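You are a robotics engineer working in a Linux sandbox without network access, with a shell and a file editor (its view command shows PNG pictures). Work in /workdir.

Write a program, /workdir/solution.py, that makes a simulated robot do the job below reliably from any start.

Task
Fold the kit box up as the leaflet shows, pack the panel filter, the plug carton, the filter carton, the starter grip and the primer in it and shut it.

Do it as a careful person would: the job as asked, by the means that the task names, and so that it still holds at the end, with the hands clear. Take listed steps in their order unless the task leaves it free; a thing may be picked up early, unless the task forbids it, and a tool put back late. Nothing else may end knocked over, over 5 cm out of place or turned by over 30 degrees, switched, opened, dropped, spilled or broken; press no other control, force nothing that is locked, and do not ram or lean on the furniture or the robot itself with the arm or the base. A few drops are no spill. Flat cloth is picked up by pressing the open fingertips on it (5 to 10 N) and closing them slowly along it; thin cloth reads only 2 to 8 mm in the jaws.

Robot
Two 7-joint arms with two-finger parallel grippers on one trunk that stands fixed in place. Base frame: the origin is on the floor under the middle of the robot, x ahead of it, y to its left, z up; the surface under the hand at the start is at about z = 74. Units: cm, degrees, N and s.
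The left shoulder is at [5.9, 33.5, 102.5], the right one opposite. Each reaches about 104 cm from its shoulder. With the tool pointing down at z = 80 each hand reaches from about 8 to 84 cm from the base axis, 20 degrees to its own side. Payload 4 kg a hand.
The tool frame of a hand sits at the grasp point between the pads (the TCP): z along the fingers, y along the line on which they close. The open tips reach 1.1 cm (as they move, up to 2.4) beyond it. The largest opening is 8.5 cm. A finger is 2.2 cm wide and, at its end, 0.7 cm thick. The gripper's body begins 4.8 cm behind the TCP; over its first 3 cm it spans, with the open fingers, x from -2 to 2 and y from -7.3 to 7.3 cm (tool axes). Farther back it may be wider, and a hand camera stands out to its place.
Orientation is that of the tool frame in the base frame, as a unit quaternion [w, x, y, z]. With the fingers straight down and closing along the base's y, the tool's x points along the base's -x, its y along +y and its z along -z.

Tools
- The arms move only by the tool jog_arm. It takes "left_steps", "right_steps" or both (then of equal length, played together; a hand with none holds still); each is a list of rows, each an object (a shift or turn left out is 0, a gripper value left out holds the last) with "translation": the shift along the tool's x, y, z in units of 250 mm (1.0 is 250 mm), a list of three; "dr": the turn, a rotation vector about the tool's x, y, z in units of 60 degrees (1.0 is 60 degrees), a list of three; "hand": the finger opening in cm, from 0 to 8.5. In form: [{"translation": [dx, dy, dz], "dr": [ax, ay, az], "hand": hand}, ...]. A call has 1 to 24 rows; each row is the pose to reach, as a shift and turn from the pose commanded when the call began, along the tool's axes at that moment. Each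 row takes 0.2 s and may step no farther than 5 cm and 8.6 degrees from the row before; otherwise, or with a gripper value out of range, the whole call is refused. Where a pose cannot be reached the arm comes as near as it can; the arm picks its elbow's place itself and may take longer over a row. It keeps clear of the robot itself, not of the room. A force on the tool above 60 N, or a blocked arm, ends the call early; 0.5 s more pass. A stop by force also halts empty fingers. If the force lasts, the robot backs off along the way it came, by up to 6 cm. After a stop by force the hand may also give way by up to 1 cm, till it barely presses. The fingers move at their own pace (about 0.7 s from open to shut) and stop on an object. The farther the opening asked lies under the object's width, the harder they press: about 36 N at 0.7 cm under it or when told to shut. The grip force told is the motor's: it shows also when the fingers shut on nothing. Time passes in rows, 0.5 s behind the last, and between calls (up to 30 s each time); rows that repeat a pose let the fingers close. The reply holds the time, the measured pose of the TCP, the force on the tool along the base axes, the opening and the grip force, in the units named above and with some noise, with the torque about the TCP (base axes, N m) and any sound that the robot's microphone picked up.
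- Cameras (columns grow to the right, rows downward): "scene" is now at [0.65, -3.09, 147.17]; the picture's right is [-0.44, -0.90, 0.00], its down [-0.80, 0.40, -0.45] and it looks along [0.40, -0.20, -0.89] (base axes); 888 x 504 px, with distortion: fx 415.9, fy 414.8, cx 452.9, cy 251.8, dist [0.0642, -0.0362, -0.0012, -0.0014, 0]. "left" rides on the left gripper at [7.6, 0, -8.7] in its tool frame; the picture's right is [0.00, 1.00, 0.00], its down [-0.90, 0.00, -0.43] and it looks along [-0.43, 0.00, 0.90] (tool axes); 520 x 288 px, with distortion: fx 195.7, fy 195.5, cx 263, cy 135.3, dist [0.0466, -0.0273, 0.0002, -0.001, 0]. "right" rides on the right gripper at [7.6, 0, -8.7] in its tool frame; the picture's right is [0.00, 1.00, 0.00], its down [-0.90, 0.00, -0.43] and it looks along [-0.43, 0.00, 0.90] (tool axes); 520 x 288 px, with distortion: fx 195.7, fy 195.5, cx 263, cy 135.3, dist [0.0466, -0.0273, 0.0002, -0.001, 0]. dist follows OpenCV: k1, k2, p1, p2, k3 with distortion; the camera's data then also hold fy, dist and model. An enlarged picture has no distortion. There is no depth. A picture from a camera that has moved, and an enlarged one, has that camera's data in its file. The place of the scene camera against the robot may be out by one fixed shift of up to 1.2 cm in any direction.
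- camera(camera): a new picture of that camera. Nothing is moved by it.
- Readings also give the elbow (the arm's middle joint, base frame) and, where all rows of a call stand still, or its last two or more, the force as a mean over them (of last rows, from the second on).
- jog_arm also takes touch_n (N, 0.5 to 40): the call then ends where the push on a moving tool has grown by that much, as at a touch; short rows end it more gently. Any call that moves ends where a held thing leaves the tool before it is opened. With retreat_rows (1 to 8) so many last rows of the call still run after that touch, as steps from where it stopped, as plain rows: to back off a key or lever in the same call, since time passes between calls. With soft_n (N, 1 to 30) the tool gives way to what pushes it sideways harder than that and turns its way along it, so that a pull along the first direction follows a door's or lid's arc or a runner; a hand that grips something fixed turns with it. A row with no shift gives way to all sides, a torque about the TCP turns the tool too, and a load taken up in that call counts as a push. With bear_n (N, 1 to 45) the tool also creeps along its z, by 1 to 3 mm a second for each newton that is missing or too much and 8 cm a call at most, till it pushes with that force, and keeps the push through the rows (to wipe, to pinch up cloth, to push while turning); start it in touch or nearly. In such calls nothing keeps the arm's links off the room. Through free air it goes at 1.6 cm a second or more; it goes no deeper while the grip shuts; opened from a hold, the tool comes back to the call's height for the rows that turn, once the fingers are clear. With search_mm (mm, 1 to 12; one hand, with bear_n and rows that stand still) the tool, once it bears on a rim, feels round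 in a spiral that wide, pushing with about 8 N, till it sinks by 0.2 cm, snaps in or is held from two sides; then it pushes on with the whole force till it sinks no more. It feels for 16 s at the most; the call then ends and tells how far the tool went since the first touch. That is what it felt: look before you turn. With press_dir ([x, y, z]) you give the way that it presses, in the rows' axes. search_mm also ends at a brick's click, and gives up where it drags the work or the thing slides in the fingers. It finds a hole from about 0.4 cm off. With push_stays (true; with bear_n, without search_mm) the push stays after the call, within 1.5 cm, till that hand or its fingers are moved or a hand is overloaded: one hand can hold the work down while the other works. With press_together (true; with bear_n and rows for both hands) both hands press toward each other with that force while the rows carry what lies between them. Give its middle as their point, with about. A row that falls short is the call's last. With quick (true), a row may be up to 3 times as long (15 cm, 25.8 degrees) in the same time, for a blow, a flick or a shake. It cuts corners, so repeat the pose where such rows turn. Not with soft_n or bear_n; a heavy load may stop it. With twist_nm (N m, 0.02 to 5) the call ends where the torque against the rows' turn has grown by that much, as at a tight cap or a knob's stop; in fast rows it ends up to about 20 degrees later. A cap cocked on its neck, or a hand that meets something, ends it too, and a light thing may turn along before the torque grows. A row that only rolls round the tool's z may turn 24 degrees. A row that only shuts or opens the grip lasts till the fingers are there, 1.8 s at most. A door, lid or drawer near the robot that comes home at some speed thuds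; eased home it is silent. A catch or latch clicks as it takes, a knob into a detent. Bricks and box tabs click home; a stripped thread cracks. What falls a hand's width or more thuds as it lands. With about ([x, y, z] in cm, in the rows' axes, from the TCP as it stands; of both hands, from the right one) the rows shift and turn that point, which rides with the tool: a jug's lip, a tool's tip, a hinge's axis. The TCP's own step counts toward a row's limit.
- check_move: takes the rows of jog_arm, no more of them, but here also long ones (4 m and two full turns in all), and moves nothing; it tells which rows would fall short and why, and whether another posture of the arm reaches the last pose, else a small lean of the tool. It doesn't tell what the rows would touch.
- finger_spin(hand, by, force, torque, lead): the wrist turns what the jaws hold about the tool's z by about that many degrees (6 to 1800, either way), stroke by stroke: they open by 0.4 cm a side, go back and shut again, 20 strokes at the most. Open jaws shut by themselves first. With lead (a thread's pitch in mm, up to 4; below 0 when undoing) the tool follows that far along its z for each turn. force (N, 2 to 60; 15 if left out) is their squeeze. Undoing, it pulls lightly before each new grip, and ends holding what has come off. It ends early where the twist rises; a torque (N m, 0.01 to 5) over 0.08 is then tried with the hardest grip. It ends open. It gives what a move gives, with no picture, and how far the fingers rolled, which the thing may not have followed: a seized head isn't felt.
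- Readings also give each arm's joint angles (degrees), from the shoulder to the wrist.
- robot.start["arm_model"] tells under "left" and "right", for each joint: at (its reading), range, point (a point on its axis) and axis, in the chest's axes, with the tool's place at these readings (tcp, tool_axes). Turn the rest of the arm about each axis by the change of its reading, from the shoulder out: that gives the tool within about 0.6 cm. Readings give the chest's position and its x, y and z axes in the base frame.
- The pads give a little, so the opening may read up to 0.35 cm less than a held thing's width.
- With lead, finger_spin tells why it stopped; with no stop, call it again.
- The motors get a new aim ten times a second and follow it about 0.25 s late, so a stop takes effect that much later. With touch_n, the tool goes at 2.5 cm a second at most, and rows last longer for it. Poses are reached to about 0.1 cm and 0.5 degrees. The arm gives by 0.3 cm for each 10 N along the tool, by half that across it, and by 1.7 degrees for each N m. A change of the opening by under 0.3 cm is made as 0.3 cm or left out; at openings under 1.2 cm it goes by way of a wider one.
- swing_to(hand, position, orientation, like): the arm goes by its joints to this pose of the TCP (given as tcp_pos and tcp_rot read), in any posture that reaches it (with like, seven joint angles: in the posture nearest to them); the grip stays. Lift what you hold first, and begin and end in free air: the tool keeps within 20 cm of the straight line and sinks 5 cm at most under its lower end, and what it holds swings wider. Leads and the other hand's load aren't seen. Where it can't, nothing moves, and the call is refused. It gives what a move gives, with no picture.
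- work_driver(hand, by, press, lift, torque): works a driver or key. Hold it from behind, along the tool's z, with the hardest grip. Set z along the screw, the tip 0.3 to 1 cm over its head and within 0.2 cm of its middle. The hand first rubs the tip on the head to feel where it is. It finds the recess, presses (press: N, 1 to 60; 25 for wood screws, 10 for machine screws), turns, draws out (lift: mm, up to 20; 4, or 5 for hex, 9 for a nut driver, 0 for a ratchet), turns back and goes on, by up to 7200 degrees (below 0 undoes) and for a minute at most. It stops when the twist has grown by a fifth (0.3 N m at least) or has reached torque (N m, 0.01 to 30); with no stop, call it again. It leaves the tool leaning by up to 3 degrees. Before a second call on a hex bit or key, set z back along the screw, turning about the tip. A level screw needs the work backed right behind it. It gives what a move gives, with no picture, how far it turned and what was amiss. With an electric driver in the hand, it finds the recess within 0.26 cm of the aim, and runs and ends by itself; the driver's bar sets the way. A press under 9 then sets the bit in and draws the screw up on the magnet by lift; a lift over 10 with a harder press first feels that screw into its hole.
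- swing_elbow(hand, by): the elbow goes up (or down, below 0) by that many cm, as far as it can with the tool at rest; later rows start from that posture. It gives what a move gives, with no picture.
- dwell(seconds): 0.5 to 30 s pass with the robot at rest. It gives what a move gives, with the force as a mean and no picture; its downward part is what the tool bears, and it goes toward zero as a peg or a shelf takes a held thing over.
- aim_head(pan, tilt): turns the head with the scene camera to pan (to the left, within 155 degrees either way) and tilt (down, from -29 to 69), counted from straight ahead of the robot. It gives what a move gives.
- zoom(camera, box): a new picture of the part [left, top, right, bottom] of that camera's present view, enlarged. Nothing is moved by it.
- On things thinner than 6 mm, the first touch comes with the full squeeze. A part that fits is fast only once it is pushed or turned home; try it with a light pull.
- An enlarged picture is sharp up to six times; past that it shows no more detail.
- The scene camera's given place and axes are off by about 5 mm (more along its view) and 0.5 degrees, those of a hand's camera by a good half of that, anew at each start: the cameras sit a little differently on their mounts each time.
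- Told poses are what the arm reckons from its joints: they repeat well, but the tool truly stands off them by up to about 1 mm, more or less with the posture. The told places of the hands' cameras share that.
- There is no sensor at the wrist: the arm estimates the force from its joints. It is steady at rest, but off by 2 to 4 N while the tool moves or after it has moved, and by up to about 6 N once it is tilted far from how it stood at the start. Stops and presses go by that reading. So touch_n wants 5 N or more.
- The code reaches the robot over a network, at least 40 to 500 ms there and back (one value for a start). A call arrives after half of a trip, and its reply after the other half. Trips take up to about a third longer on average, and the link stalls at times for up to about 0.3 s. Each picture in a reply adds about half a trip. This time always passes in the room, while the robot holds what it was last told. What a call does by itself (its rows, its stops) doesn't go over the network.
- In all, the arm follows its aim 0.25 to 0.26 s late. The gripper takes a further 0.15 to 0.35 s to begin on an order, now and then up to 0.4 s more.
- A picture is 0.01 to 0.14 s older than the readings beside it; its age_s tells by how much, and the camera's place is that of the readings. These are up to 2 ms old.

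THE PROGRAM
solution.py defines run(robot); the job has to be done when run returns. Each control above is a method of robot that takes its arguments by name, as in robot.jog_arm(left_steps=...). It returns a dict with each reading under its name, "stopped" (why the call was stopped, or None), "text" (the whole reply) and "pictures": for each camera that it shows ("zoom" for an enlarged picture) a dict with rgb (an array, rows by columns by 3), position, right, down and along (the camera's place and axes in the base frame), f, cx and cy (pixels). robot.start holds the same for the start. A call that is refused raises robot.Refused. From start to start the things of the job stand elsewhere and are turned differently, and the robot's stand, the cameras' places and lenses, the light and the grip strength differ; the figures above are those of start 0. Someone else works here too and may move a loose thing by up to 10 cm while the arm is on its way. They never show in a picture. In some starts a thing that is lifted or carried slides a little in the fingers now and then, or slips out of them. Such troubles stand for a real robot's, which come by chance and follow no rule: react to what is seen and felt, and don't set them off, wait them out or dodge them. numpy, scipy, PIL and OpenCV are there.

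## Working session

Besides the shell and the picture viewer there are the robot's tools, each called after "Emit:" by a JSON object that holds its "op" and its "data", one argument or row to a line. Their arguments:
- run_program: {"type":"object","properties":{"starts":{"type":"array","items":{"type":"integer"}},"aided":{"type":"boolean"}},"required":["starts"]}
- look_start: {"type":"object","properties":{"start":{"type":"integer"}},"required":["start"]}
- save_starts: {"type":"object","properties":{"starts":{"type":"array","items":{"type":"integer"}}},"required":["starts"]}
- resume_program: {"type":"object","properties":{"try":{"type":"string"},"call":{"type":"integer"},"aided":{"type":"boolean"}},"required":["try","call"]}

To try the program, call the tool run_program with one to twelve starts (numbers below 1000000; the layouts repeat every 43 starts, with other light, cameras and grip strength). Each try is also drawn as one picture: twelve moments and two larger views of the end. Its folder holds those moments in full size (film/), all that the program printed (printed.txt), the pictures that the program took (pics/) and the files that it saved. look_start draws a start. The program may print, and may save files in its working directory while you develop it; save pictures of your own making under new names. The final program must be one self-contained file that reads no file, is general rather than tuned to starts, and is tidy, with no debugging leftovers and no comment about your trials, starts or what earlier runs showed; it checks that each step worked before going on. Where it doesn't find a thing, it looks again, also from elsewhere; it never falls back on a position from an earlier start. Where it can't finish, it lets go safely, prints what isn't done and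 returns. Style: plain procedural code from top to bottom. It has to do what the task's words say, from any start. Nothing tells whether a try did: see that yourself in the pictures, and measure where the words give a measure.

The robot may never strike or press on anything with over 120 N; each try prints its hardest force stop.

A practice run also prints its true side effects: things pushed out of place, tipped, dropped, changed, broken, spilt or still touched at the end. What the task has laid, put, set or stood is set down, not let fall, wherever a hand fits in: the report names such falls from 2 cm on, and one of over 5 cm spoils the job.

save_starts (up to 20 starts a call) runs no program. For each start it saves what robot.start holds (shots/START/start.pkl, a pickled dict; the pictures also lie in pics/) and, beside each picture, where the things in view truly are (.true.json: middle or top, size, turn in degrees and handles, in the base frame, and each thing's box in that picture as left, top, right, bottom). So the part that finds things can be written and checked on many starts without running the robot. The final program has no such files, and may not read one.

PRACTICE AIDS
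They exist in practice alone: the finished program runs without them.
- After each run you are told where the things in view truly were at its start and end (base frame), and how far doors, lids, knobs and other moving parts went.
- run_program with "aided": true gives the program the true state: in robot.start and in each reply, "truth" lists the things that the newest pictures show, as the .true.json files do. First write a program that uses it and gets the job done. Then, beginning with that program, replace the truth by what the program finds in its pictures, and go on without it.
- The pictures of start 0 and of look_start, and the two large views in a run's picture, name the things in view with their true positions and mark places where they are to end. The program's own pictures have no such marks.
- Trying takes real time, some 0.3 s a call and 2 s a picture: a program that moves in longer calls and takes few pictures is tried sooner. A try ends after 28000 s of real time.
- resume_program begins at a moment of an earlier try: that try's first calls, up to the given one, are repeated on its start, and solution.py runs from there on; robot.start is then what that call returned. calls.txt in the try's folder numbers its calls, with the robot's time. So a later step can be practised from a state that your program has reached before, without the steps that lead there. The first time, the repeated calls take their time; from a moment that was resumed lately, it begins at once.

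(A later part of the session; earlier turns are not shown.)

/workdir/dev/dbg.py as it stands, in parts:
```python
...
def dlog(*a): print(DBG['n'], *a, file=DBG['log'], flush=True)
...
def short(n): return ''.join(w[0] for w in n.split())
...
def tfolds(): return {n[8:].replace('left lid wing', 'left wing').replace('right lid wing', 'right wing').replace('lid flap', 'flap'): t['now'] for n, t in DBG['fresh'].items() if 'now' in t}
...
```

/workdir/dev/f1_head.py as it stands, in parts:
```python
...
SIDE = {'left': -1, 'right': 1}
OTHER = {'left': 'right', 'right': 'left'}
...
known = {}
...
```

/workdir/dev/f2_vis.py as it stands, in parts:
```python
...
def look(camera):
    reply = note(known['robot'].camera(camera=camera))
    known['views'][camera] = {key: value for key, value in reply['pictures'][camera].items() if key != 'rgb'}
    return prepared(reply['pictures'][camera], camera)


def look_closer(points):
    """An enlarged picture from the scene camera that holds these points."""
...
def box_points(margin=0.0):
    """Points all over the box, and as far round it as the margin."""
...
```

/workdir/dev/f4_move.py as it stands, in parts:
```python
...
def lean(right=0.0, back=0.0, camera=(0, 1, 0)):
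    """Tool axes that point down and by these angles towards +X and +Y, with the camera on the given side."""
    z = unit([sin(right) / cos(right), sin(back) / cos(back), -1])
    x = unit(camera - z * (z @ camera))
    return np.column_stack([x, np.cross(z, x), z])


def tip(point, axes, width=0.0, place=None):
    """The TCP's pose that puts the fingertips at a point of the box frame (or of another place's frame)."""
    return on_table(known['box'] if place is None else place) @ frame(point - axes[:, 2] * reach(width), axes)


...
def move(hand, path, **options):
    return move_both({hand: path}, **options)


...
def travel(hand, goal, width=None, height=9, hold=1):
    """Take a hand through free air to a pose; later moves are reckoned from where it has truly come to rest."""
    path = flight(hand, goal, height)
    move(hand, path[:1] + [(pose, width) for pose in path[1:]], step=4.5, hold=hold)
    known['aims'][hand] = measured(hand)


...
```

```bash
cd /workdir && ls runs | tail -12; ./lg 057*start17 120 175
```

```text
053_start4
054_start4
055_start5
056_start4
057_start10
057_start14
057_start15
057_start17
057_start18
057_start2
057_start7
057_start8
120    . stow/park l[-40.4, -18.9, 18.6] F[4, 1, -1] w0/27 r[64, -0.9, 18.7] F[1, -0, 0] w3/0
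121 PART plug carton scene err 0.34 0.6 tilt 0
121 PART starter grip scene err 0.35 1.8 tilt 0
121 PART panel filter scene err 0.35 -0.7 tilt 0
121 PART filter carton scene err 0.42 -0.6 tilt 0
122 LOC [52.6, 10.1, -99.7] err[0, 0.1, -0] yaw0.3 | lfe=82 ls=75
122 PLACE [52.6, 10.1, -99.7] -> [52.6, 10.1, -99.7] [] edge 28.25
123    . hold/travel r[2.5, 3.1, 9.7] F[3, -2, -1] w0/27
124 LOC [52.6, 10.1, -99.7] err[0, 0.1, -0] yaw0.3 | rbe=80 rs=79 rfe=81 lbe=82 ls=75 lfe=82
125    . fold_front_wall/hold r[2.5, 3, 1.4] F[1, -2, 1] w0/28
126    . fold_front_wall/hold r[2.5, 3, 0.8] F[4, -3, 11] w0/24
127    . fold_front_wall/hold r[2.5, 3, 0.8] F[4, -1, 25] w0/24
128    . fold_front_wall/hold r[2.5, 3, 0.8] F[2, 2, 24] w0/24
129 LOC [52.6, 10.1, -99.7] err[0, 0.1, 0.1] yaw0.3 | rbe=80 rs=79 rfe=81 lbe=82 ls=75 lfe=82
129 ANG front wall 0 true 0 scene:[0]
130 LOC [52.6, 10.1, -99.7] err[0, 0.1, 0.1] yaw0.3 | rbe=80 rs=79 rfe=81 lbe=82 ls=75 lfe=82
131    . bend/travel l[-0, -18.7, 7] F[1, 0, -1] w0/27 r[2.5, 3, 0.8] F[0, 2, 23] w0/24
132    . fold_up/bend l[-0.1, -18.6, 3.1] F[3, 3, 0] w0/28 r[2.5, 2.9, 0.8] F[0, 2, 23] w0/24
133    . bend/lower l[0.1, -18.6, 1] F[3, 2, -1] w0/27 r[2.5, 3, 0.8] F[0, 2, 23] w0/24
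134    . fold_up/bend l[0.1, -18.6, 1] F[3, 2, -1] w0/27 r[2.5, 3, 0.8] F[0, 2, 23] w0/24
135    . fold_up/bend l[-0.1, -18.7, 0] F[2, 2, 4] w0/27 r[2.5, 2.9, 0.8] F[0, 2, 23] w0/24
136    . fold_up/bend l[-0.2, -17.1, 2.7] F[0, -13, 2] w0/27 r[2.5, 3, 0.8] F[1, 4, 23] w0/24
137   TXT stopped in row 10 (left hand): the force on the tool passed its limit at 60 N (the readings are from after the stop); the commanded pose is now the measured one
137    . fold_up/bend l[-0.1, -13.3, 4.4] F[2, 1, 0] w0/28 r[2.6, 3.1, 0.9] F[2, 1, 1] w0/27
137 PRINT Trouble on the way to roll the front wall in: stopped in row 10 (left hand): the force on the tool passed its limit at 60 N (the readings are from after the stop); the commanded pose is now the measured one.
138    . stow/park l[-40.3, -18.7, 18.5] F[4, 1, -1] w0/27 r[2.6, 3, 0.9] F[2, -1, 2] w0/24
139    . stow/park r[64.2, -0.8, 18.6] F[2, 1, 1] w0/28
139 === STEP 3 roll the front wall in t=271
140    . stow/park l[-40.3, -18.7, 18.6] F[2, 1, -1] w0/28 r[64.1, -0.8, 18.6] F[2, 1, 1] w0/27
141 PART plug carton scene err 0.37 1.1 tilt 0
141 PART starter grip scene err 0.31 1.3 tilt 0
141 PART panel filter scene err 0.35 -0.7 tilt 0
141 PART filter carton scene err 0.41 -0.9 tilt 0
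142 LOC [54.5, 9.9, -100.1] err[0, 0.2, -0] yaw-0.1 | lfe=82 ls=75 iw=39
142 PLACE [54.5, 9.9, -100.1] -> [54.5, 9.9, -100.1] [] edge 28.25
143    . hold/travel r[2.6, 3.1, 9.6] F[2, -0, 1] w0/27
144    fit 0.78
144 LOC [54.5, 9.9, -100.1] err[0, 0.2, -0] yaw-0.1 | rbe=80 rs=79 rfe=80 lbe=82 ls=75 lfe=82
145    . fold_front_wall/hold r[2.5, 3, 1.5] F[2, 0, -0] w0/27
146    . fold_front_wall/hold r[2.4, 3, 0.8] F[4, -5, 11] w0/24
147    . fold_front_wall/hold r[2.4, 3, 0.8] F[5, -1, 22] w0/25
148    . fold_front_wall/hold r[2.5, 3, 0.9] F[-0, 5, 22] w0/24
149    fit 0.77
149 LOC [54.5, 9.9, -100.1] err[0, 0.1, 0.1] yaw-0.1 | rbe=80 rs=79 rfe=80 lbe=82 ls=75 lfe=82 wt=5
149 ANG front wall 24 true 0 scene:[24]
150    . roll_front_wall/travel l[0, -10.4, 9] F[1, 1, -0] w8.52/0 r[2.5, 3, 0.9] F[1, 5, 23] w0/24
151    . fold_front_wall/roll_front_wall l[0, -9.8, 3.2] F[2, 3, 1] w8.52/0 r[2.5, 3, 0.9] F[1, 5, 23] w0/24
152    . fold_front_wall/roll_front_wall l[0, -3.7, 7.1] F[1, 4, -2] w8.52/0 r[2.5, 2.9, 0.8] F[1, 4, 23] w0/23
153    . fold_front_wall/roll_front_wall l[-0, -5.6, 5.5] F[-0, 3, -1] w3.52/0 r[2.5, 2.9, 0.8] F[2, 4, 23] w0/24
154    . fold_front_wall/roll_front_wall l[0, -5.7, 3.5] F[4, 2, 1] w3.52/0 r[2.5, 2.9, 0.8] F[2, 4, 23] w0/24
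155    . fold_front_wall/roll_front_wall l[-0, -5.6, 2.7] F[2, 1, 0] w3.52/0 r[2.5, 2.9, 0.8] F[2, 4, 23] w0/24
156    . fold_front_wall/roll_front_wall l[-0, -6.3, 2.3] F[2, 0, -0] w1.88/0 r[2.5, 2.8, 0.8] F[2, 4, 23] w0/24
157    . fold_front_wall/roll_front_wall l[-0.1, -6.7, 1.4] F[2, 1, -2] w0.12/0 r[2.5, 2.8, 0.9] F[2, 4, 23] w0/24
158    . fold_front_wall/press_tabs_home l[-0, -6.7, 1.4] F[2, 1, -1] w0.12/0 r[6.1, -6.5, 8.5] F[2, -1, 0] w0/27
159    . fold_front_wall/press_tabs_home l[-0.1, -6.7, 1.4] F[2, 1, -1] w0.12/0 r[6.1, -6.3, 6.9] F[1, -1, 1] w0/28
160    . fold_front_wall/press_tabs_home l[-0.1, -6.7, 1.4] F[2, 1, -1] w0.12/0 r[6, -6.3, 5.6] F[2, 1, 1] w0/27
161    . fold_front_wall/press_tabs_home l[-0.1, -6.7, 1.4] F[2, 1, -1] w0.12/0 r[6.1, -6.3, 4.9] F[0, -2, 1] w0/27
162    . fold_front_wall/press_tabs_home l[-0.1, -6.7, 1.4] F[2, 1, -1] w0.12/0 r[6, -6.3, 4.4] F[1, 1, 0] w0/28
163    . fold_front_wall/press_tabs_home l[-0.1, -6.7, 1.4] F[2, 1, -1] w0.12/0 r[6, -6.3, 4] F[1, -1, 2] w0/27
164    . fold_front_wall/press_tabs_home l[-0.1, -6.7, 1.4] F[2, 1, -1] w0.12/0 r[6, -6.3, 3.7] F[1, -3, 1] w0/28
165    . fold_front_wall/press_tabs_home l[-0.1, -6.7, 1.4] F[2, 1, -1] w0.12/0 r[6, -6.3, 3.4] F[2, -1, 1] w0/27
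166    . fold_front_wall/press_tabs_home l[-0.1, -6.7, 1.4] F[2, 1, -1] w0.12/0 r[6, -6.3, 3.2] F[2, -1, -0] w0/27
167    . fold_front_wall/press_tabs_home l[-0.1, -6.7, 1.4] F[2, 1, -1] w0.12/0 r[6, -6.3, 6.8] F[1, -1, 1] w0/27
168    . fold_front_wall/grip l[-0.1, -6.7, 1.5] F[2, 1, -2] w3.52/0 r[6, -6.3, 6.8] F[1, -1, 1] w0/27
169    . fold_front_wall/park l[-24.1, -6, 15.7] F[2, 1, -0] w3.52/0 r[24, -5.9, 15.6] F[1, 2, 0] w0/27
169 PRINT Trouble on the way to roll the front wall in: the tabs have not clicked home.
170    . stow/park l[-40, -20.9, 18.9] F[2, -1, -2] w3.52/0
171    . stow/park r[64.4, -2.3, 18.6] F[1, -1, 0] w0/27
171 === STEP 3 roll the front wall in t=336
172    . stow/park l[-40, -20.8, 18.7] F[2, 2, -2] w3.52/0 r[64.3, -2.2, 18.6] F[0, 0, 1] w0/28
173 PART plug carton scene err 0.32 0.5 tilt 0
173 PART starter grip scene err 0.32 0.9 tilt 0
173 PART panel filter scene err 0.34 -0.8 tilt 0
173 PART filter carton scene err 0.40 -1 tilt 0
174 LOC [54.1, 9.7, -99.9] err[0, 0, -0] yaw0.1 | lfe=82 ls=75
174 PLACE [54.1, 9.7, -99.9] -> [54.1, 9.7, -99.9] [] edge 28.25
175    . hold/travel r[2.5, 3, 9.7] F[1, -0, 1] w0/28
```

```bash
cd /workdir && for s in 2 8 10 7 14 15 18; do echo "## $s"; grep -E "roll_front_wall|press_tabs_home|TXT.*click" runs/057*start$s/log.txt | cut -c1-170 | sed 's/\.0\b//g; s/fold_front_wall\///; s/roll_front_wall/R/; s/press_tabs_home/P/' | head -42; done
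```

```text
## 2
151    . R/travel l[0, -10.3, 9.1] F[0, 3, 0] w8.46/0 r[2.6, 3.1, 0.8] F[-1, 0, 21] w0/14
152    . R l[0, -9.9, 3.1] F[0, 2, 1] w8.46/0 r[2.6, 3.1, 0.8] F[-0, 0, 21] w0/14
153    . R l[0, -4.2, 6.8] F[0, -5, -5] w8.54/2 r[2.6, 3.1, 0.8] F[-2, 2, 21] w0/14
154    . R l[-0, -6, 5.5] F[-1, 1, 2] w3.24/0 r[2.7, 3.1, 0.9] F[0, -3, -1] w0/19
155    . R r[2.6, 3.1, 0.9] F[1, 3, 21] w0/14
156    . R l[0, -5.9, 5.5] F[-1, 0, -0] w3.59/1 r[2.6, 3.1, 0.9] F[1, 2, 21] w0/14
157    . R l[0, -5, 5.1] F[-4, 0, 30] w3.82/8 r[2.6, 3.1, 0.9] F[0, 6, 21] w0/14
158    . R l[0.1, -4.3, 4.6] F[-2, 7, 32] w3.82/9 r[2.6, 3.1, 0.9] F[0, 3, 21] w0/14
159    . R l[-0, -4.9, 3.6] F[0, 1, 1] w2.03/6 r[2.6, 3, 0.9] F[-0, -2, -2] w0/19
160    . R r[2.6, 3, 0.8] F[-1, 2, 21] w0/14
161    . R l[0.1, -5.2, 3.5] F[0, 1, 3] w1.95/2 r[2.6, 2.9, 0.9] F[-1, -3, -1] w0/20
162    . R r[2.6, 3, 0.9] F[1, -2, 23] w0/14
163    . R l[0.1, -5.6, 3.1] F[2, 10, 14] w2.07/4 r[2.6, 3, 0.9] F[1, -2, 23] w0/14
164    . R l[0.1, -5.7, 2.4] F[-0, 13, 18] w0.94/14 r[2.6, 2.9, 0.9] F[0, -2, 23] w0/14
165    . P l[0.1, -6.1, 2.3] F[-1, 7, 18] w0.94/14 r[6, -6.5, 8.4] F[-1, -2, -2] w0/19
166    . P l[0.1, -6.1, 2.3] F[-1, 7, 18] w0.94/13 r[6, -5.7, 6.6] F[-1, -3, -2] w0/19
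167    . P l[0.1, -6.1, 2.3] F[-1, 8, 18] w0.94/14 r[5.9, -5.6, 6] F[1, -4, 7] w0/19
168    . P l[0.1, -6.2, 2.2] F[-1, 8, 15] w0.94/14 r[5.9, -5.4, 5.7] F[1, -4, 15] w0/19
169   TXT heard: click, click
169    . P l[0.1, -6.1, 2] F[-0, 8, 13] w0.97/14 r[5.9, -5.4, 5.6] F[2, -5, 20] w0/19
170    . P l[0.1, -6.2, 2.1] F[-1, 7, 14] w0.97/14 r[6, -5.6, 6.7] F[0, -2, -2] w0/20
## 8
151    . R/travel l[-0, -10.3, 9] F[1, 0, 0] w8.47/0 r[2.6, 2.9, 0.9] F[2, 8, 22] w0/14
152    . R l[0, -9.7, 3.2] F[0, -1, -1] w8.47/0 r[2.6, 2.9, 0.9] F[3, 8, 22] w0/14
153    . R l[-0, -4.2, 6.9] F[-1, -9, -6] w8.55/1 r[2.6, 2.9, 0.9] F[1, 9, 23] w0/14
154    . R l[-0, -6, 5.5] F[-2, -6, -1] w3.65/4 r[2.6, 3, 0.9] F[2, 8, 22] w0/14
155    . R l[0.1, -5.2, 5.4] F[1, -1, 2] w3.53/1 r[2.6, 3, 0.9] F[4, 3, 2] w0/19
156    . R r[2.6, 3, 0.9] F[6, 6, 25] w0/14
157    . R l[0, -5.4, 3.9] F[2, 5, 6] w3.61/3 r[2.6, 3, 0.9] F[6, 6, 25] w0/14
158    . R l[-0.1, -5.6, 2.7] F[1, 0, 3] w3.53/2 r[2.6, 3, 0.9] F[6, 6, 25] w0/14
159    . R l[-0.1, -5.7, 2.4] F[0, 1, -0] w2.17/5 r[2.6, 2.5, 0.9] F[4, 2, 2] w0/14
160    . R r[2.5, 2.6, 0.9] F[5, 1, 27] w0/14
161    . R l[-0.1, -5.7, 2.5] F[-0, 9, -0] w2.13/5 r[2.5, 2.6, 0.9] F[5, 1, 27] w0/15
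162    . R l[-0.1, -6.2, 1.9] F[-3, 8, 5] w1.25/22 r[2.5, 2.6, 0.8] F[5, 1, 27] w0/14
163    . P l[0.1, -6.7, 1.7] F[0, 1, 7] w0.91/16 r[5.9, -6.4, 8.5] F[3, 2, -0] w0/19
164    . P l[0.1, -6.7, 1.7] F[0, 1, 7] w0.91/16 r[6, -6.3, 6.7] F[2, 3, 1] w0/20
165    . P l[0.1, -6.7, 1.7] F[0, 1, 6] w0.91/16 r[5.9, -6.2, 6] F[3, 2, 8] w0/19
166    . P l[0.1, -6.7, 1.7] F[0, 2, 6] w0.91/16 r[5.9, -6.1, 5.9] F[5, 1, 21] w0/20
167    . P l[0.1, -6.7, 1.7] F[0, 2, 6] w0.91/16 r[5.9, -6.1, 5.8] F[7, 1, 29] w0/19
168    . P l[0.1, -6.7, 1.5] F[1, 3, 1] w0.91/16 r[5.9, -6, 5.6] F[8, 0, 33] w0/19
169   TXT heard: click, click
169    . P l[0.1, -6.7, 1.5] F[1, 4, 1] w0.91/17 r[5.9, -6, 5.6] F[9, -1, 39] w0/19
170    . P l[0.1, -6.8, 1.5] F[1, 1, 3] w0.95/17 r[6, -6.3, 6.7] F[3, 2, 0] w0/19
## 10
151    . R/travel l[0, -10.4, 9] F[-1, -1, 2] w8.48/0 r[2.5, 2.9, 0.8] F[-2, 3, 27] w0/24
152    . R l[0, -9.8, 3] F[-1, -1, 0] w8.48/0 r[2.5, 2.9, 0.8] F[-2, 3, 27] w0/25
153    . R l[0, -4.2, 6.8] F[1, -8, -4] w8.57/1 r[2.5, 2.9, 0.8] F[-2, 5, 27] w0/25
154    . R l[-0.1, -6, 5.4] F[-1, -8, -2] w3.57/4 r[2.5, 3, 0.8] F[-1, 5, 27] w0/25
155    . R l[-0.1, -5.3, 5.2] F[-5, -10, 28] w3.8/10 r[2.5, 3, 0.8] F[-1, 5, 26] w0/25
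156    . R l[-0.1, -5, 4.8] F[-6, -6, 35] w4.56/29 r[2.5, 3, 0.8] F[-1, 5, 26] w0/25
157    . R l[-0, -6, 3.8] F[-5, -5, 26] w2.52/23 r[2.5, 3, 0.8] F[-1, 5, 26] w0/25
158    . R l[-0, -6.4, 2.9] F[-3, -6, 25] w1.68/22 r[2.5, 3, 0.8] F[-1, 5, 26] w0/24
159    . P l[0.1, -6.5, 2.5] F[-2, -6, 20] w0.92/24 r[6, -6.5, 8.6] F[-0, 0, 2] w0/28
160    . P l[0.1, -6.5, 2.5] F[-2, -6, 20] w0.92/24 r[6, -6.2, 6.8] F[-1, 1, 4] w0/28
161    . P l[0.1, -6.5, 2.5] F[-2, -5, 20] w0.92/25 r[6, -6.2, 6] F[1, -1, 11] w0/28
162    . P l[0.1, -6.5, 2.4] F[-2, -5, 19] w0.92/25 r[6, -6.1, 5.9] F[3, -3, 24] w0/28
163    . P l[0.1, -6.5, 2.4] F[-2, -5, 18] w0.92/25 r[6, -6.1, 5.9] F[5, -5, 34] w0/28
164   TXT heard: click, click
164    . P l[0.1, -6.5, 2.2] F[-2, -3, 14] w0.97/26 r[6, -6.1, 5.7] F[6, -4, 39] w0/29
165    . P l[0.1, -6.5, 2.2] F[-2, -4, 14] w0.97/27 r[6, -6.2, 6.8] F[-1, 1, 4] w0/28
## 7
151    . R/travel l[0, -10.3, 9] F[1, -1, -0] w8.47/0 r[2.6, 2.9, 0.9] F[-1, 1, 20] w0/23
152    . R l[0, -9.8, 3.2] F[0, -0, 1] w8.47/0 r[2.6, 2.9, 0.9] F[-1, 1, 20] w0/24
153    . R l[-0.1, -4.2, 6.9] F[-3, -9, -6] w8.57/2 r[2.6, 2.9, 0.8] F[-3, 3, 21] w0/24
154    . R l[-0.1, -6, 5.5] F[-2, -5, -2] w3.43/4 r[2.6, 3, 0.8] F[-2, 3, 22] w0/24
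155    . R l[-0.1, -5.4, 5.1] F[-5, -8, 26] w3.71/10 r[2.6, 3, 0.9] F[-0, 3, 21] w0/24
156    . R l[-0.1, -5.3, 4.6] F[-4, -10, 34] w4.13/20 r[2.6, 3, 0.9] F[-0, 3, 20] w0/24
157    . R l[-0.1, -6.1, 3.7] F[-5, -6, 26] w2.45/19 r[2.6, 3, 0.9] F[-0, 3, 20] w0/24
158    . R l[-0.1, -6.7, 2.6] F[-3, -8, 24] w1.19/21 r[2.6, 3, 0.9] F[0, 3, 20] w0/24
159    . P l[0, -6.6, 2.4] F[-2, -6, 20] w0.91/26 r[5.9, -6.5, 8.6] F[0, -2, 0] w0/27
160    . P l[0, -6.6, 2.4] F[-2, -6, 20] w0.91/27 r[6, -6.3, 6.9] F[1, -2, -1] w0/27
161    . P l[0, -6.6, 2.4] F[-2, -6, 19] w0.91/26 r[5.9, -6.1, 6] F[3, -2, 4] w0/28
162    . P l[0, -6.6, 2.4] F[-2, -6, 19] w0.91/26 r[5.8, -6, 5.9] F[5, -1, 13] w0/27
163    . P l[0, -6.6, 2.4] F[-2, -6, 19] w0.91/27 r[5.8, -5.8, 5.7] F[3, 2, 18] w0/27
164    . P l[0, -6.6, 2.4] F[-3, -6, 19] w0.91/27 r[5.9, -5.6, 5.2] F[3, 3, 17] w0/28
165    . P l[0, -6.6, 2.4] F[-3, -6, 19] w0.91/26 r[5.9, -5.6, 5.2] F[4, 2, 20] w0/27
166    . P l[0, -6.6, 2.4] F[-3, -5, 19] w0.91/26 r[5.9, -5.6, 5.2] F[4, 2, 25] w0/28
167    . P l[-0, -6.6, 2.4] F[-3, -5, 18] w0.91/27 r[5.9, -5.6, 5.2] F[5, 2, 29] w0/27
168    . P l[0, -6.6, 2.3] F[-3, -6, 18] w0.91/27 r[5.9, -6.2, 6.8] F[-1, -0, 0] w0/27
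183    . R/travel l[0, -10.6, 9] F[-1, 1, -1] w8.5/0 r[2.5, 3, 0.9] F[-1, 3, 22] w0/24
184    . R l[0, -9.4, 3.7] F[-4, 2, 10] w8.57/0 r[2.5, 3, 0.9] F[-1, 3, 22] w0/24
185    . R l[-0, -3.9, 7] F[-1, -7, -4] w8.5/0 r[2.6, 3, 0.9] F[-1, 3, 22] w0/24
186    . R l[-0, -5.9, 5.6] F[-2, -4, -0] w3.57/2 r[2.6, 3, 0.9] F[-0, 3, 22] w0/24
187    . R l[-0.1, -5.6, 4.1] F[-3, -5, 10] w3.64/3 r[2.6, 3, 0.9] F[-1, 3, 22] w0/24
188    . R l[-0.1, -5.6, 3.6] F[-4, -9, 16] w3.74/7 r[2.6, 3, 0.9] F[-0, 3, 22] w0/24
189    . R l[-0, -6.3, 3.2] F[-3, -6, 16] w2.52/22 r[2.6, 3, 0.9] F[-0, 3, 22] w0/24
190    . R l[0, -7, 2.1] F[-1, -9, 15] w0.91/25 r[2.6, 3, 0.9] F[-0, 3, 22] w0/24
191    . P l[0, -6.6, 2] F[-0, -4, 12] w0.91/25 r[6, -6.5, 8.5] F[-0, -1, -0] w0/27
192    . P l[0, -6.6, 2] F[-0, -4, 12] w0.91/26 r[6, -6.3, 6.8] F[0, 0, -0] w0/28
193    . P l[0, -6.6, 2] F[-0, -3, 12] w0.91/26 r[6, -6.2, 6] F[1, -4, 6] w0/27
194    . P l[0, -6.6, 2] F[-1, -3, 12] w0.91/26 r[6, -6.2, 6] F[4, -6, 19] w0/28
195    . P l[0, -6.6, 2] F[-1, -2, 11] w0.91/26 r[6, -6.2, 6] F[7, -7, 29] w0/28
196    . P l[0, -6.6, 2] F[-1, -2, 10] w0.91/27 r[6, -6.1, 6] F[8, -7, 34] w0/27
197    . P l[0, -6.6, 1.9] F[-1, -1, 8] w0.91/27 r[6, -6.1, 5.8] F[9, -7, 39] w0/28
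198   TXT heard: click, click
198    . P l[0, -6.5, 1.8] F[-0, -0, 6] w0.94/27 r[6, -6.1, 5.7] F[10, -5, 41] w0/27
199    . P l[0, -6.6, 1.8] F[-0, -2, 8] w0.94/27 r[6, -6.2, 6.8] F[-2, -4, 2] w0/27
## 14
138    . R/travel l[-0.1, -10.5, 9] F[-0, 3, -0] w8.49/0 r[2.5, 3.1, 0.9] F[-2, 5, 25] w0/17
139    . R l[-0, -9.8, 3.1] F[-1, 3, 0] w8.49/0 r[2.5, 3.1, 0.9] F[-2, 5, 25] w0/17
140    . R l[0.1, -4.2, 6.9] F[-1, -7, -1] w8.56/1 r[2.5, 3.1, 0.9] F[-3, 6, 24] w0/17
141    . R l[-0, -5.9, 5.6] F[-0, 2, 0] w3.19/0 r[2.5, 3.2, 1] F[-3, 1, 2] w0/17
142    . R r[2.5, 3.2, 0.9] F[-0, 5, 27] w0/17
143    . R l[0, -5.8, 5.5] F[0, 1, -0] w3.56/1 r[2.5, 3.2, 0.9] F[0, 5, 27] w0/17
144    . R l[0, -5, 5.3] F[-3, 0, 30] w3.88/8 r[2.5, 3.1, 0.9] F[-0, 10, 25] w0/17
145    . R l[0.1, -5.6, 3.1] F[-1, 0, 9] w4.31/4 r[2.5, 3.1, 0.9] F[0, 8, 27] w0/17
146    . R l[0.1, -6.4, 2.7] F[0, 1, 6] w4.09/6 r[2.5, 3.1, 0.9] F[0, 8, 28] w0/17
147    . R l[0.1, -6.3, 2.5] F[-1, 2, 16] w4.15/7 r[2.5, 3.1, 0.9] F[0, 8, 28] w0/17
148    . P l[0.1, -6.4, 2.3] F[-1, 3, 14] w4.19/7 r[6, -6.5, 8.4] F[-1, 1, -0] w0/22
149    . P l[0.1, -6.4, 2.3] F[-0, 3, 14] w4.25/7 r[6, -6, 6.7] F[-3, 1, 1] w0/22
150    . P l[0.1, -6.4, 2.2] F[-0, 3, 12] w4.25/6 r[5.9, -6.1, 6.2] F[0, -1, 13] w0/22
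151    . P l[0, -6.4, 2.2] F[-0, 4, 10] w4.28/6 r[5.9, -6.1, 6.2] F[3, -4, 27] w0/17
152    . P l[0, -6.5, 2.1] F[-0, 4, 9] w4.28/6 r[5.9, -6.1, 6.1] F[5, -7, 35] w0/17
153    . P l[-0, -6.5, 2] F[-1, 4, 8] w4.28/6 r[5.9, -6.1, 6.1] F[5, -8, 43] w0/17
154    . P l[-0.1, -6.6, 2] F[-1, 3, 8] w4.19/6 r[5.8, -6.1, 6] F[6, -8, 47] w0/17
155    . P l[-0, -6.7, 1.8] F[-3, 2, 9] w3.91/6 r[5.9, -6, 6.7] F[-3, 0, -1] w0/22
186    . R/travel l[-0.1, -10.3, 9.1] F[0, 1, 0] w8.53/0 r[2.6, 2.9, 0.9] F[-4, 4, 23] w0/17
187    . R l[0, -9.8, 3.1] F[-1, 2, 0] w8.53/0 r[2.6, 2.9, 0.9] F[-4, 4, 23] w0/17
188    . R l[0, -4.1, 6.8] F[-1, -7, -4] w8.56/1 r[2.6, 3, 0.9] F[-5, 5, 24] w0/17
189    . R l[-0, -5.9, 5.4] F[-2, -4, -3] w3.6/3 r[2.6, 3, 0.9] F[-4, 5, 24] w0/18
190    . R l[-0, -5.5, 4.4] F[-3, -3, 14] w3.69/5 r[2.6, 3, 0.9] F[-3, 5, 23] w0/16
191    . R l[-0, -5.4, 3.9] F[-4, -5, 21] w3.91/11 r[2.6, 3, 0.9] F[-3, 6, 23] w0/17
192    . R l[-0.1, -5.9, 3.7] F[-4, -2, 23] w2.64/24 r[2.6, 3, 0.9] F[-3, 5, 23] w0/17
193    . R l[-0.1, -6.4, 2.7] F[-4, -4, 23] w1.67/16 r[2.6, 3, 0.9] F[-3, 5, 24] w0/17
194    . P l[0, -6.6, 2.2] F[-1, -4, 16] w0.93/21 r[6.1, -6.5, 8.4] F[-3, 2, -0] w0/21
195    . P l[0, -6.6, 2.1] F[-2, -4, 16] w0.93/21 r[6, -6.2, 6.8] F[-2, 3, 1] w0/22
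196    . P l[0, -6.6, 2.1] F[-2, -4, 16] w0.93/21 r[6, -6.3, 6.2] F[-1, -1, 11] w0/22
197    . P l[0, -6.6, 2.1] F[-2, -3, 15] w0.93/21 r[6, -6.2, 6.1] F[3, -3, 26] w0/22
198    . P l[0, -6.6, 2] F[-2, -1, 12] w0.93/22 r[5.9, -6.2, 5.9] F[3, -3, 33] w0/16
199   TXT heard: click, click
199    . P l[0, -6.6, 1.9] F[-1, -1, 11] w0.96/22 r[5.9, -6.1, 5.9] F[5, -2, 40] w0/17
200    . P l[0, -6.6, 1.9] F[-2, -3, 12] w0.96/22 r[6, -6.2, 6.7] F[-3, 1, 0] w0/22
## 15
151    . R/travel l[-0, -10.5, 9.2] F[-0, -1, -0] w8.47/0 r[2.6, 3, 0.8] F[-1, 5, 24] w0/12
152    . R l[0.1, -9.8, 3.1] F[-1, -1, 0] w8.47/0 r[2.6, 3, 0.8] F[-1, 5, 24] w0/12
153    . R l[0, -4.2, 6.9] F[-1, -11, -5] w8.57/1 r[2.6, 3, 0.8] F[-2, 7, 23] w0/12
154    . R l[0, -6, 5.6] F[-1, -2, -0] w3.29/0 r[2.6, 3, 0.9] F[-0, -0, 0] w0/18
155    . R r[2.6, 3, 0.8] F[1, 3, 27] w0/12
156    . R l[-0.1, -5.8, 5.5] F[-2, -3, -1] w3.6/1 r[2.6, 3, 0.8] F[1, 4, 26] w0/12
157    . R l[0, -5.1, 5.3] F[-8, -5, 32] w3.89/9 r[2.6, 3, 0.8] F[2, 7, 26] w0/12
158    . R l[0.1, -5.7, 3.2] F[1, -4, 8] w4.92/5 r[2.6, 3, 0.8] F[1, 3, 26] w0/12
159    . R l[0.1, -6.4, 2.8] F[-0, -0, 5] w4.51/2 r[2.6, 3, 0.8] F[1, 2, 27] w0/12
160    . R l[0, -6.4, 2.5] F[-2, -3, 6] w4.61/2 r[2.7, 3, 0.8] F[-1, -1, 3] w0/12
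161    . R r[2.7, 3, 0.8] F[2, 3, 26] w0/12
162    . R l[0.1, -6.6, 2.1] F[-1, -1, 10] w5.71/2 r[2.7, 3, 0.8] F[2, 3, 26] w0/12
163    . P l[0.1, -6.6, 2] F[-1, -1, 8] w5.83/2 r[5.9, -6.4, 8.5] F[-0, 1, -0] w0/18
164    . P l[0.1, -6.6, 2] F[-1, -1, 8] w5.83/1 r[5.9, -6.3, 6.7] F[1, -0, 0] w0/17
165    . P l[0.1, -6.7, 2] F[-1, -1, 7] w5.81/2 r[5.9, -6.2, 6.1] F[4, -2, 11] w0/18
166    . P l[0.1, -6.7, 1.9] F[-1, -1, 6] w5.69/2 r[5.9, -6.3, 6] F[6, -5, 22] w0/13
167    . P l[0.1, -6.6, 1.9] F[-1, 1, 6] w5.16/2 r[5.9, -6.2, 5.7] F[5, -4, 26] w0/12
168    . P l[0, -6.6, 1.9] F[-1, 1, 6] w5.16/2 r[5.9, -6.2, 5.7] F[6, -5, 34] w0/12
169    . P l[0, -6.5, 1.9] F[-1, 1, 6] w5.11/2 r[5.9, -6.2, 5.7] F[7, -7, 40] w0/12
170    . P l[0, -6.6, 1.9] F[-2, 1, 6] w5.11/2 r[5.8, -6.2, 5.6] F[6, -8, 45] w0/12
171    . P l[-0, -6.6, 1.9] F[-2, 1, 6] w5.09/2 r[5.8, -6.3, 5.6] F[7, -9, 48] w0/12
172    . P l[-0, -6.7, 1.7] F[-1, -2, 6] w4.73/1 r[6, -6.2, 6.7] F[-0, 0, -0] w0/18
187    . R/travel l[0, -10.3, 9.1] F[-1, -1, -2] w8.52/0 r[2.5, 3, 0.8] F[-2, 4, 24] w0/13
188    . R l[-0.1, -9.8, 3.1] F[-2, -1, -0] w8.52/0 r[2.5, 3, 0.8] F[-2, 4, 24] w0/12
189    . R l[-0, -4, 6.9] F[-2, -8, -5] w8.52/0 r[2.5, 3, 0.8] F[-3, 5, 24] w0/12
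190    . R l[-0, -5.8, 5.5] F[-1, -5, -3] w3.6/1 r[2.5, 3, 0.8] F[-3, 5, 24] w0/13
191    . R l[-0, -5.5, 4.5] F[-2, -7, 17] w3.67/6 r[2.5, 2.9, 0.8] F[-3, 5, 24] w0/12
192    . R l[0, -5.3, 4] F[-3, -6, 22] w4.13/14 r[2.5, 2.9, 0.8] F[-3, 5, 24] w0/12
193    . R l[0, -5.9, 3.8] F[-3, -3, 25] w2.69/13 r[2.5, 2.9, 0.8] F[-3, 5, 24] w0/12
194    . R l[0, -6.4, 2.8] F[-4, -6, 27] w1.87/18 r[2.5, 2.9, 0.8] F[-3, 5, 24] w0/12
195    . P l[0.1, -6.7, 2] F[-0, -5, 13] w0.91/22 r[5.9, -6.5, 8.6] F[-2, 3, 0] w0/17
196    . P l[0.1, -6.7, 2] F[-0, -5, 13] w0.91/22 r[5.9, -6.3, 6.8] F[0, 0, 2] w0/18
197    . P l[0.1, -6.7, 2] F[-0, -5, 12] w0.91/22 r[6, -6.3, 6] F[-0, 0, 7] w0/18
198    . P l[0.1, -6.7, 2] F[-0, -5, 12] w0.91/22 r[6, -6.3, 5.9] F[2, -2, 20] w0/18
199    . P l[0.1, -6.7, 2] F[-0, -4, 12] w0.91/22 r[6, -6.3, 5.9] F[4, -4, 30] w0/18
200    . P l[0.1, -6.7, 1.9] F[0, -4, 10] w0.91/22 r[6, -6.3, 5.8] F[5, -5, 36] w0/18
201    . P l[0.1, -6.7, 1.9] F[1, -3, 8] w0.91/22 r[6, -6.2, 5.8] F[5, -5, 39] w0/18
202   TXT heard: click, click
202    . P l[0.1, -6.7, 1.8] F[1, -2, 6] w0.96/22 r[5.9, -6.2, 5.7] F[6, -6, 43] w0/12
203    . P l[0.1, -6.7, 1.8] F[-0, -4, 7] w0.96/22 r[6, -6.4, 6.8] F[-1, -1, -2] w0/18
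## 18
151    . R/travel l[0.1, -10.4, 9.1] F[-0, -1, -1] w8.47/0 r[2.5, 3, 0.8] F[-2, 4, 21] w0/11
152    . R l[-0, -9.8, 3.1] F[-1, 1, -2] w8.47/0 r[2.5, 3, 0.8] F[-2, 3, 21] w0/12
153    . R l[-0.1, -4.1, 6.9] F[-1, -8, -6] w8.57/1 r[2.5, 3, 0.8] F[-2, 5, 20] w0/11
154    . R l[-0.1, -6, 5.5] F[-2, -5, -5] w3.44/4 r[2.5, 3.1, 0.8] F[-3, 5, 20] w0/11
155    . R l[-0.1, -5.2, 4.9] F[-6, -6, 21] w4.05/10 r[2.5, 3.1, 0.8] F[-2, 4, 20] w0/11
156    . R l[-0.1, -4.9, 4.4] F[-5, -0, 21] w5/14 r[2.5, 3.1, 0.8] F[-2, 4, 21] w0/12
157    . R l[-0.1, -5.4, 3.7] F[-3, 3, 18] w3.91/12 r[2.5, 3.1, 0.8] F[-2, 4, 21] w0/11
158    . R l[-0.1, -6.1, 3.2] F[-4, -4, 30] w2.17/20 r[2.6, 3.1, 0.8] F[-2, 4, 20] w0/11
159    . P l[-0, -6.6, 2.4] F[-2, -7, 19] w1.08/14 r[6.1, -6.5, 8.5] F[-2, 1, -0] w0/17
160    . P l[-0, -6.6, 2.3] F[-1, -7, 17] w0.91/17 r[6, -6.2, 6.8] F[-0, 0, -0] w0/17
161    . P l[-0, -6.6, 2.3] F[-1, -6, 16] w0.91/16 r[6, -6.2, 6] F[1, -1, 8] w0/17
162    . P l[-0, -6.6, 2.2] F[-1, -6, 16] w0.91/16 r[6, -6.2, 6] F[3, -2, 20] w0/17
163    . P l[-0, -6.6, 2.1] F[-1, -4, 12] w0.97/17 r[6, -6.2, 5.8] F[4, -3, 27] w0/17
164   TXT heard: click, click
164    . P l[-0, -6.6, 2] F[-1, -3, 11] w0.97/17 r[6, -6.1, 5.8] F[5, -4, 33] w0/17
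165    . P l[-0, -6.6, 2] F[-1, -5, 12] w0.97/17 r[6, -6.2, 6.8] F[-1, -0, -0] w0/17
```

```bash
cd /workdir && cat > dev/c2.py <<'E'
def probe(tag='', pic=None):
    look('scene'); t=tfolds()
    p=look_closer(box_points(0)); t={**t,**tfolds()}
    dlog('PROBE',tag,' '.join(f"{short(n)}={a:.0f}" for n,a in t.items() if n in('front wall','wall top','inner wall') or 'front ear' in n or 'side' in n),'clicks',known['clicks'])
def custom():
    hand = 'left' if 'right' in known['holding'] else 'right'
    def at(y, z, tilt, width=8.5):
        axes = lean(0, tilt, (SIDE[hand], 0, 0))
        return tip(np.array([0, y, z]) + axes[:, 1] * np.sign(axes[1, 1]) * max(width, 1.1) / 2, axes, width), width
    travel(hand, at(-14, 7, 30)[0], 8.5, hold=2)
    move(hand, [at(-13.5, 1, 30)], hold=1)
    move(hand, [at(-11.6, 1, 30), at(-10.9, 2, 32), at(-10.1, 2.9, 34), at(-9.1, 3.8, 36), at(-7.1, 4.5, 38)], step=0.5, hold=1); probe('up'); look(hand)
    move(hand, [at(-7.1, 4.5, 38, width) for width in np.linspace(8.5, 3.5, 13)], hold=3); probe('closed'); look(hand)
    move(hand, [at(-7.4, 3.9, 30, 3.5)], step=0.4, turn=4, hold=1); probe('30'); look(hand)
    move(hand, [at(-7.4, 3, 18, 3.5)], step=0.4, turn=4, hold=1); probe('18'); look(hand)
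    move(hand, [at(-7.4, 2.6, 4, 3.5)], step=0.4, turn=4, hold=1); probe('4'); look(hand)
    move(hand, [at(-7.35, 2.3, 0, width) for width in (3.1, 2.7, 2.3, 1.9)], step=0.4, hold=3); probe('1.9'); look(hand)
    move(hand, [at(-7.35, 1.9, 0, 1.5), at(-7.35, 1.4, 0, 0.2)], step=0.3, hold=6); probe('pinch'); look(hand)
E
./lg 057*start15 146 151; ./mk from=057_start15:150:3 with=dev/c2.py
```

```text
146    . fold_front_wall/lift_front_wall l[-0, -11.8, 4.7] F[-0, -3, 3] w0.29/17 r[2.6, 2.9, 0.8] F[-1, 5, 23] w0/12
147    . lift_front_wall/grip l[-0, -11.8, 5] F[0, 1, 1] w4.49/0 r[2.6, 2.9, 0.8] F[-1, 5, 24] w0/12
148    . fold_front_wall/lift_front_wall l[0, -10.2, 10.8] F[1, -1, 2] w4.49/0 r[2.6, 2.9, 0.8] F[-1, 5, 24] w0/12
149    . fold_front_wall/park l[-24, -6, 15.9] F[0, -0, -0] w4.49/0 r[2.6, 2.8, 0.8] F[-1, 5, 24] w0/12
150 LOC [51.6, 3.9, -85.5] err[-0.1, -0, 0.1] yaw-0.5 | rbe=81 rs=78 rfe=81 lbe=80 fw=24 ls=77 lfe=82 iw=74
150 ANG front wall 26 true 24.5 scene:[26]
151    . roll_front_wall/travel l[-0, -10.5, 9.2] F[-0, -1, -0] w8.47/0 r[2.6, 3, 0.8] F[-1, 5, 24] w0/12
```

Emit:
{"op": "resume_program", "data": {
  "try": "057_start15",
  "call": 150,
  "aided": true
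}}

```text
start 15: the program ran to its end; ended at 332 s after 32 calls; force stops 0; side effects: kit box is still touched; kit box front is still touched; kit box inner is still touched; picture: runs/058_start15/film.png
truly, at the start (base frame, cm): kit box middle [50.6, 5.1, 74.1], turned -83.0 degrees; panel filter middle [57.7, 34.3, 75.0], turned -54.0 degrees; kit box inside top [50.8, 5.1, 74.3], turned -83.0 degrees; plug carton middle [43.0, 24.7, 75.1], turned 172.0 degrees; filter carton middle [39.7, -20.2, 75.1], turned -86.0 degrees; starter grip middle [47.6, -35.5, 74.9], turned -176.0 degrees; primer middle [70.9, 36.2, 75.1], turned 173.0 degrees; kit box right side middle [52.0, -7.0, 74.1], turned to 0.0 degrees (shut 90.0, open 0.0); kit box right back ear middle [61.5, -5.8, 74.1], turned to 0.0 degrees (shut 90.0, open 0.0); kit box right front ear middle [42.3, -8.1, 74.1], turned to -0.0 degrees (shut 90.0, open 0.0); kit box left back ear middle [58.8, 18.2, 74.1], turned to 0.0 degrees (shut 90.0, open 0.0); kit box left side middle [49.3, 17.1, 74.1], turned to 0.0 degrees (shut 90.0, open 0.0); kit box back wall middle [60.2, 6.2, 74.1], turned to -0.0 degrees (shut 90.0, open 0.0); kit box left lid wing middle [68.3, 18.2, 74.1], turned to 0.0 degrees (shut 90.0, open 0.0); kit box right lid wing middle [70.8, -3.7, 74.1], turned to 0.0 degrees (shut 90.0, open 0.0); kit box front wall middle [41.1, 4.0, 74.1], turned to -0.0 degrees (shut 90.0, open 0.0)
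truly, at the end (base frame, cm): kit box middle [51.9, 3.9, 74.1], turned -85.0 degrees; panel filter middle [57.7, 34.3, 75.0], turned -54.0 degrees; kit box inside top [52.1, 3.9, 74.3], turned -85.0 degrees; plug carton middle [43.0, 24.7, 75.1], turned 172.0 degrees; filter carton middle [39.7, -20.2, 75.1], turned -86.0 degrees; starter grip middle [47.6, -35.5, 74.9], turned -176.0 degrees; primer middle [70.9, 36.2, 75.1], turned 173.0 degrees; kit box wall top middle [45.1, 3.4, 79.2], turned to 56.5 degrees (shut 90.0, open 0.0); kit box inner wall middle [45.4, 3.4, 77.0], turned to 122.1 degrees (shut 90.0, open 0.0); kit box front wall middle [44.8, 3.4, 76.6], turned to 90.6 degrees (shut 90.0, open 0.0); kit box right back ear middle [59.7, -2.5, 76.7], turned to 80.7 degrees (shut 90.0, open 0.0); kit box right side middle [52.7, -5.8, 76.6], turned to 87.5 degrees (shut 90.0, open 0.0); kit box left front ear middle [44.5, 10.2, 76.7], turned to 90.0 degrees (shut 90.0, open 0.0); kit box back wall middle [61.5, 4.7, 74.1], turned to 0.0 degrees (shut 90.0, open 0.0); kit box left back ear middle [58.6, 11.5, 76.7], turned to 80.3 degrees (shut 90.0, open 0.0); kit box left side middle [51.1, 13.7, 76.6], turned to 87.5 degrees (shut 90.0, open 0.0)
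truly, parts that move: kit box right side turns from 90 (shut) to 0 (open) degrees: 0 at the start, 0 to 148.6 on the way, 87.5 at the end; kit box right back ear turns from 90 (shut) to 0 (open) degrees: 0 at the start, -32.7 to 155.5 on the way, 80.7 at the end; kit box right front ear turns from 90 (shut) to 0 (open) degrees: -0 at the start, -32.8 to 156.5 on the way, 90 at the end; kit box left back ear turns from 90 (shut) to 0 (open) degrees: 0 at the start, -34 to 156 on the way, 80.3 at the end; kit box left side turns from 90 (shut) to 0 (open) degrees: 0 at the start, 0 to 149 on the way, 87.5 at the end; kit box back wall turns from 90 (shut) to 0 (open) degrees: -0 at the start, -0 to -0 on the way, 0 at the end; kit box left lid wing turns from 90 (shut) to 0 (open) degrees: 0 at the start, 0 to 0 on the way, 0 at the end; kit box right lid wing turns from 90 (shut) to 0 (open) degrees: 0 at the start, 0 to 0 on the way, 0 at the end
182 end t=332
```

```bash
cd /workdir && ./lg 058 all | grep -v "   fit" | sed 's/ r\[2\.[0-9].*//' | cut -c1-170; ls runs/058_start15/pics | tr '\n' ' '; cat dev/mont.py
```

```text
151    . custom/travel l[0, -10.5, 9.2] F[-1, -1, 1] w8.47/0
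152    . run/custom l[-0.1, -9.9, 3.1] F[-0, -1, 1] w8.47/0
153    . run/custom l[0, -4.2, 6.8] F[-1, -10, -6] w8.57/1
155 PROBE up iw=74 wt=2 fw=85 rs=76 lfe=88 rfe=88 clicks 0
157    . run/custom l[-0.1, -6, 5.5] F[-3, -6, -2] w3.67/3
159 PROBE closed wt=1 iw=78 fw=86 rs=76 lfe=88 rfe=88 clicks 0
161    . run/custom l[-0, -5.8, 5.1] F[-4, -4, 5] w3.48/12
163 PROBE 30 wt=5 iw=87 fw=83 rs=77 rfe=88 lfe=88 clicks 0
165   TXT stopped in row 4 (left hand): the held thing left the tool; the commanded pose is now the measured one
165    . run/custom l[0, -5.3, 4.5] F[-1, -2, 3] w3.55/2
166    . run/custom
167    . run/custom l[0, -5.5, 3.9] F[-1, 1, 7] w3.55/2
169 PROBE 18 wt=8 iw=107 fw=90 rs=82 rfe=90 lfe=90 clicks 0
171    . run/custom l[0.1, -5.2, 3.5] F[-1, -2, 14] w3.72/4
173 PROBE 4 wt=15 iw=111 fw=90 rs=83 rfe=91 lfe=91 ls=83 clicks 0
175    . run/custom l[0.1, -5.8, 3] F[-1, 4, 12] w2.59/17
177 PROBE 1.9 wt=23 iw=121 fw=90 rs=85 rfe=90 lfe=90 ls=85 clicks 0
179    . run/custom l[0.1, -6.4, 2.1] F[-2, 1, 14] w1.15/16
181 PROBE pinch wt=54 iw=123 fw=91 rs=87 rfe=90 lfe=90 clicks 0
182 PRINT end t=332
184_zoom.json 184_zoom.png 188_scene.json 188_scene.png 189_zoom.json 189_zoom.png 190_left.json 190_left.png 192_scene.json 192_scene.png 193_zoom.json 193_zoom.png 194_left.json 194_left.png 196_scene.json 196_scene.png 197_zoom.json 197_zoom.png 198_left.json 198_left.png 202_scene.json 202_scene.png 203_zoom.json 203_zoom.png 204_left.json 204_left.png 206_scene.json 206_scene.png 207_zoom.json 207_zoom.png 208_left.json 208_left.png 210_scene.json 210_scene.png 211_zoom.json 211_zoom.png 212_left.json 212_left.png 214_scene.json 214_scene.png 215_zoom.json 215_zoom.png 216_left.json 216_left.png import sys,cv2,numpy as np
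def mont(files,out,cols=2,w=888):
    ims=[cv2.imread(f) for f in files]
    ims=[cv2.resize(i,(w,int(i.shape[0]*w/i.shape[1])),interpolation=cv2.INTER_AREA if i.shape[1]>w else cv2.INTER_CUBIC) for i in ims]
    h=max(i.shape[0] for i in ims)
    ims=[np.pad(i,((0,h-i.shape[0]),(0,0),(0,0))) for i in ims]
    for i,f in zip(ims,files): cv2.putText(i,f[-34:],(4,14),0,0.45,(0,0,255),1)
    while len(ims)%cols: ims.append(np.zeros_like(ims[0]))
    cv2.imwrite(out,np.vstack([np.hstack(ims[r:r+cols]) for r in range(0,len(ims),cols)]))
if __name__=='__main__':
    mont(sys.argv[4:],sys.argv[1],int(sys.argv[2]),int(sys.argv[3]))
```

```bash
cd /workdir && cat > dev/c2.py <<'E'
def probe(tag='', pic=None):
    look('scene'); t=tfolds()
    p=look_closer(box_points(0)); t={**t,**tfolds()}
    dlog('PROBE',tag,' '.join(f"{short(n)}={a:.0f}" for n,a in t.items() if n in('front wall','wall top','inner wall') or 'front ear' in n or 'side' in n),'clicks',known['clicks'])
def custom():
    hand = 'left' if 'right' in known['holding'] else 'right'
    probe('jam'); look(hand); look(OTHER[hand])
    for i in range(4):
        move(hand, [known['aims'][hand]], hold=10); probe('wait')
E
./mk from=057_start15:157:3 with=dev/c2.py
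```

```text
(no output)
```

Emit:
{"op": "resume_program", "data": {
  "try": "057_start15",
  "call": 157,
  "aided": true
}}

```text
start 15: the program ran to its end; ended at 332 s after 16 calls; force stops 0; side effects: kit box is still touched; kit box inner is still touched; picture: runs/059_start15/film.png
truly, at the start (base frame, cm): kit box middle [50.6, 5.1, 74.1], turned -83.0 degrees; panel filter middle [57.7, 34.3, 75.0], turned -54.0 degrees; kit box inside top [50.8, 5.1, 74.3], turned -83.0 degrees; plug carton middle [43.0, 24.7, 75.1], turned 172.0 degrees; filter carton middle [39.7, -20.2, 75.1], turned -86.0 degrees; starter grip middle [47.6, -35.5, 74.9], turned -176.0 degrees; primer middle [70.9, 36.2, 75.1], turned 173.0 degrees; kit box right side middle [52.0, -7.0, 74.1], turned to 0.0 degrees (shut 90.0, open 0.0); kit box right back ear middle [61.5, -5.8, 74.1], turned to 0.0 degrees (shut 90.0, open 0.0); kit box right front ear middle [42.3, -8.1, 74.1], turned to -0.0 degrees (shut 90.0, open 0.0); kit box left back ear middle [58.8, 18.2, 74.1], turned to 0.0 degrees (shut 90.0, open 0.0); kit box left side middle [49.3, 17.1, 74.1], turned to 0.0 degrees (shut 90.0, open 0.0); kit box back wall middle [60.2, 6.2, 74.1], turned to -0.0 degrees (shut 90.0, open 0.0); kit box left lid wing middle [68.3, 18.2, 74.1], turned to 0.0 degrees (shut 90.0, open 0.0); kit box right lid wing middle [70.8, -3.7, 74.1], turned to 0.0 degrees (shut 90.0, open 0.0); kit box front wall middle [41.1, 4.0, 74.1], turned to -0.0 degrees (shut 90.0, open 0.0)
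truly, at the end (base frame, cm): kit box middle [53.5, 4.0, 74.1], turned -86.0 degrees; filter carton middle [39.7, -20.2, 75.1], turned -86.0 degrees; starter grip middle [47.6, -35.5, 74.9], turned -176.0 degrees; kit box wall top middle [44.9, 3.4, 79.2], turned to 7.7 degrees (shut 90.0, open 0.0); kit box inner wall middle [47.1, 3.5, 78.9], turned to 113.5 degrees (shut 90.0, open 0.0); kit box front wall middle [45.6, 3.4, 76.5], turned to 72.9 degrees (shut 90.0, open 0.0); kit box right side middle [54.1, -5.6, 76.6], turned to 90.5 degrees (shut 90.0, open 0.0); kit box right back ear middle [61.2, -2.5, 76.6], turned to 80.6 degrees (shut 90.0, open 0.0); kit box right front ear middle [47.1, -3.2, 76.6], turned to 88.8 degrees (shut 90.0, open 0.0); kit box left front ear middle [46.2, 10.2, 76.6], turned to 88.7 degrees (shut 90.0, open 0.0); kit box back wall middle [63.1, 4.6, 74.1], turned to 0.0 degrees (shut 90.0, open 0.0); kit box left back ear middle [60.3, 11.3, 76.6], turned to 80.2 degrees (shut 90.0, open 0.0); kit box left side middle [52.9, 13.6, 76.6], turned to 90.3 degrees (shut 90.0, open 0.0); kit box lid middle [72.2, 5.2, 74.1], turned to -0.0 degrees (shut 90.0, open 0.0); kit box right lid wing middle [73.2, -5.8, 74.2], turned to 0.0 degrees (shut 90.0, open 0.0); kit box left lid wing middle [71.8, 16.2, 74.2], turned to 0.0 degrees (shut 90.0, open 0.0)
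truly, parts that move: kit box right side turns from 90 (shut) to 0 (open) degrees: 0 at the start, 0 to 90.5 on the way, 90.5 at the end; kit box right back ear turns from 90 (shut) to 0 (open) degrees: 0 at the start, 0 to 80.7 on the way, 80.6 at the end; kit box right front ear turns from 90 (shut) to 0 (open) degrees: -0 at the start, -0 to 96.8 on the way, 88.8 at the end; kit box left back ear turns from 90 (shut) to 0 (open) degrees: 0 at the start, 0 to 80.3 on the way, 80.2 at the end; kit box left side turns from 90 (shut) to 0 (open) degrees: 0 at the start, 0 to 90.3 on the way, 90.3 at the end; kit box back wall turns from 90 (shut) to 0 (open) degrees: -0 at the start, -0 to -0 on the way, 0 at the end; kit box left lid wing turns from 90 (shut) to 0 (open) degrees: 0 at the start, 0 to 0 on the way, 0 at the end; kit box right lid wing turns from 90 (shut) to 0 (open) degrees: 0 at the start, 0 to 0 on the way, 0 at the end
173 end t=332
```

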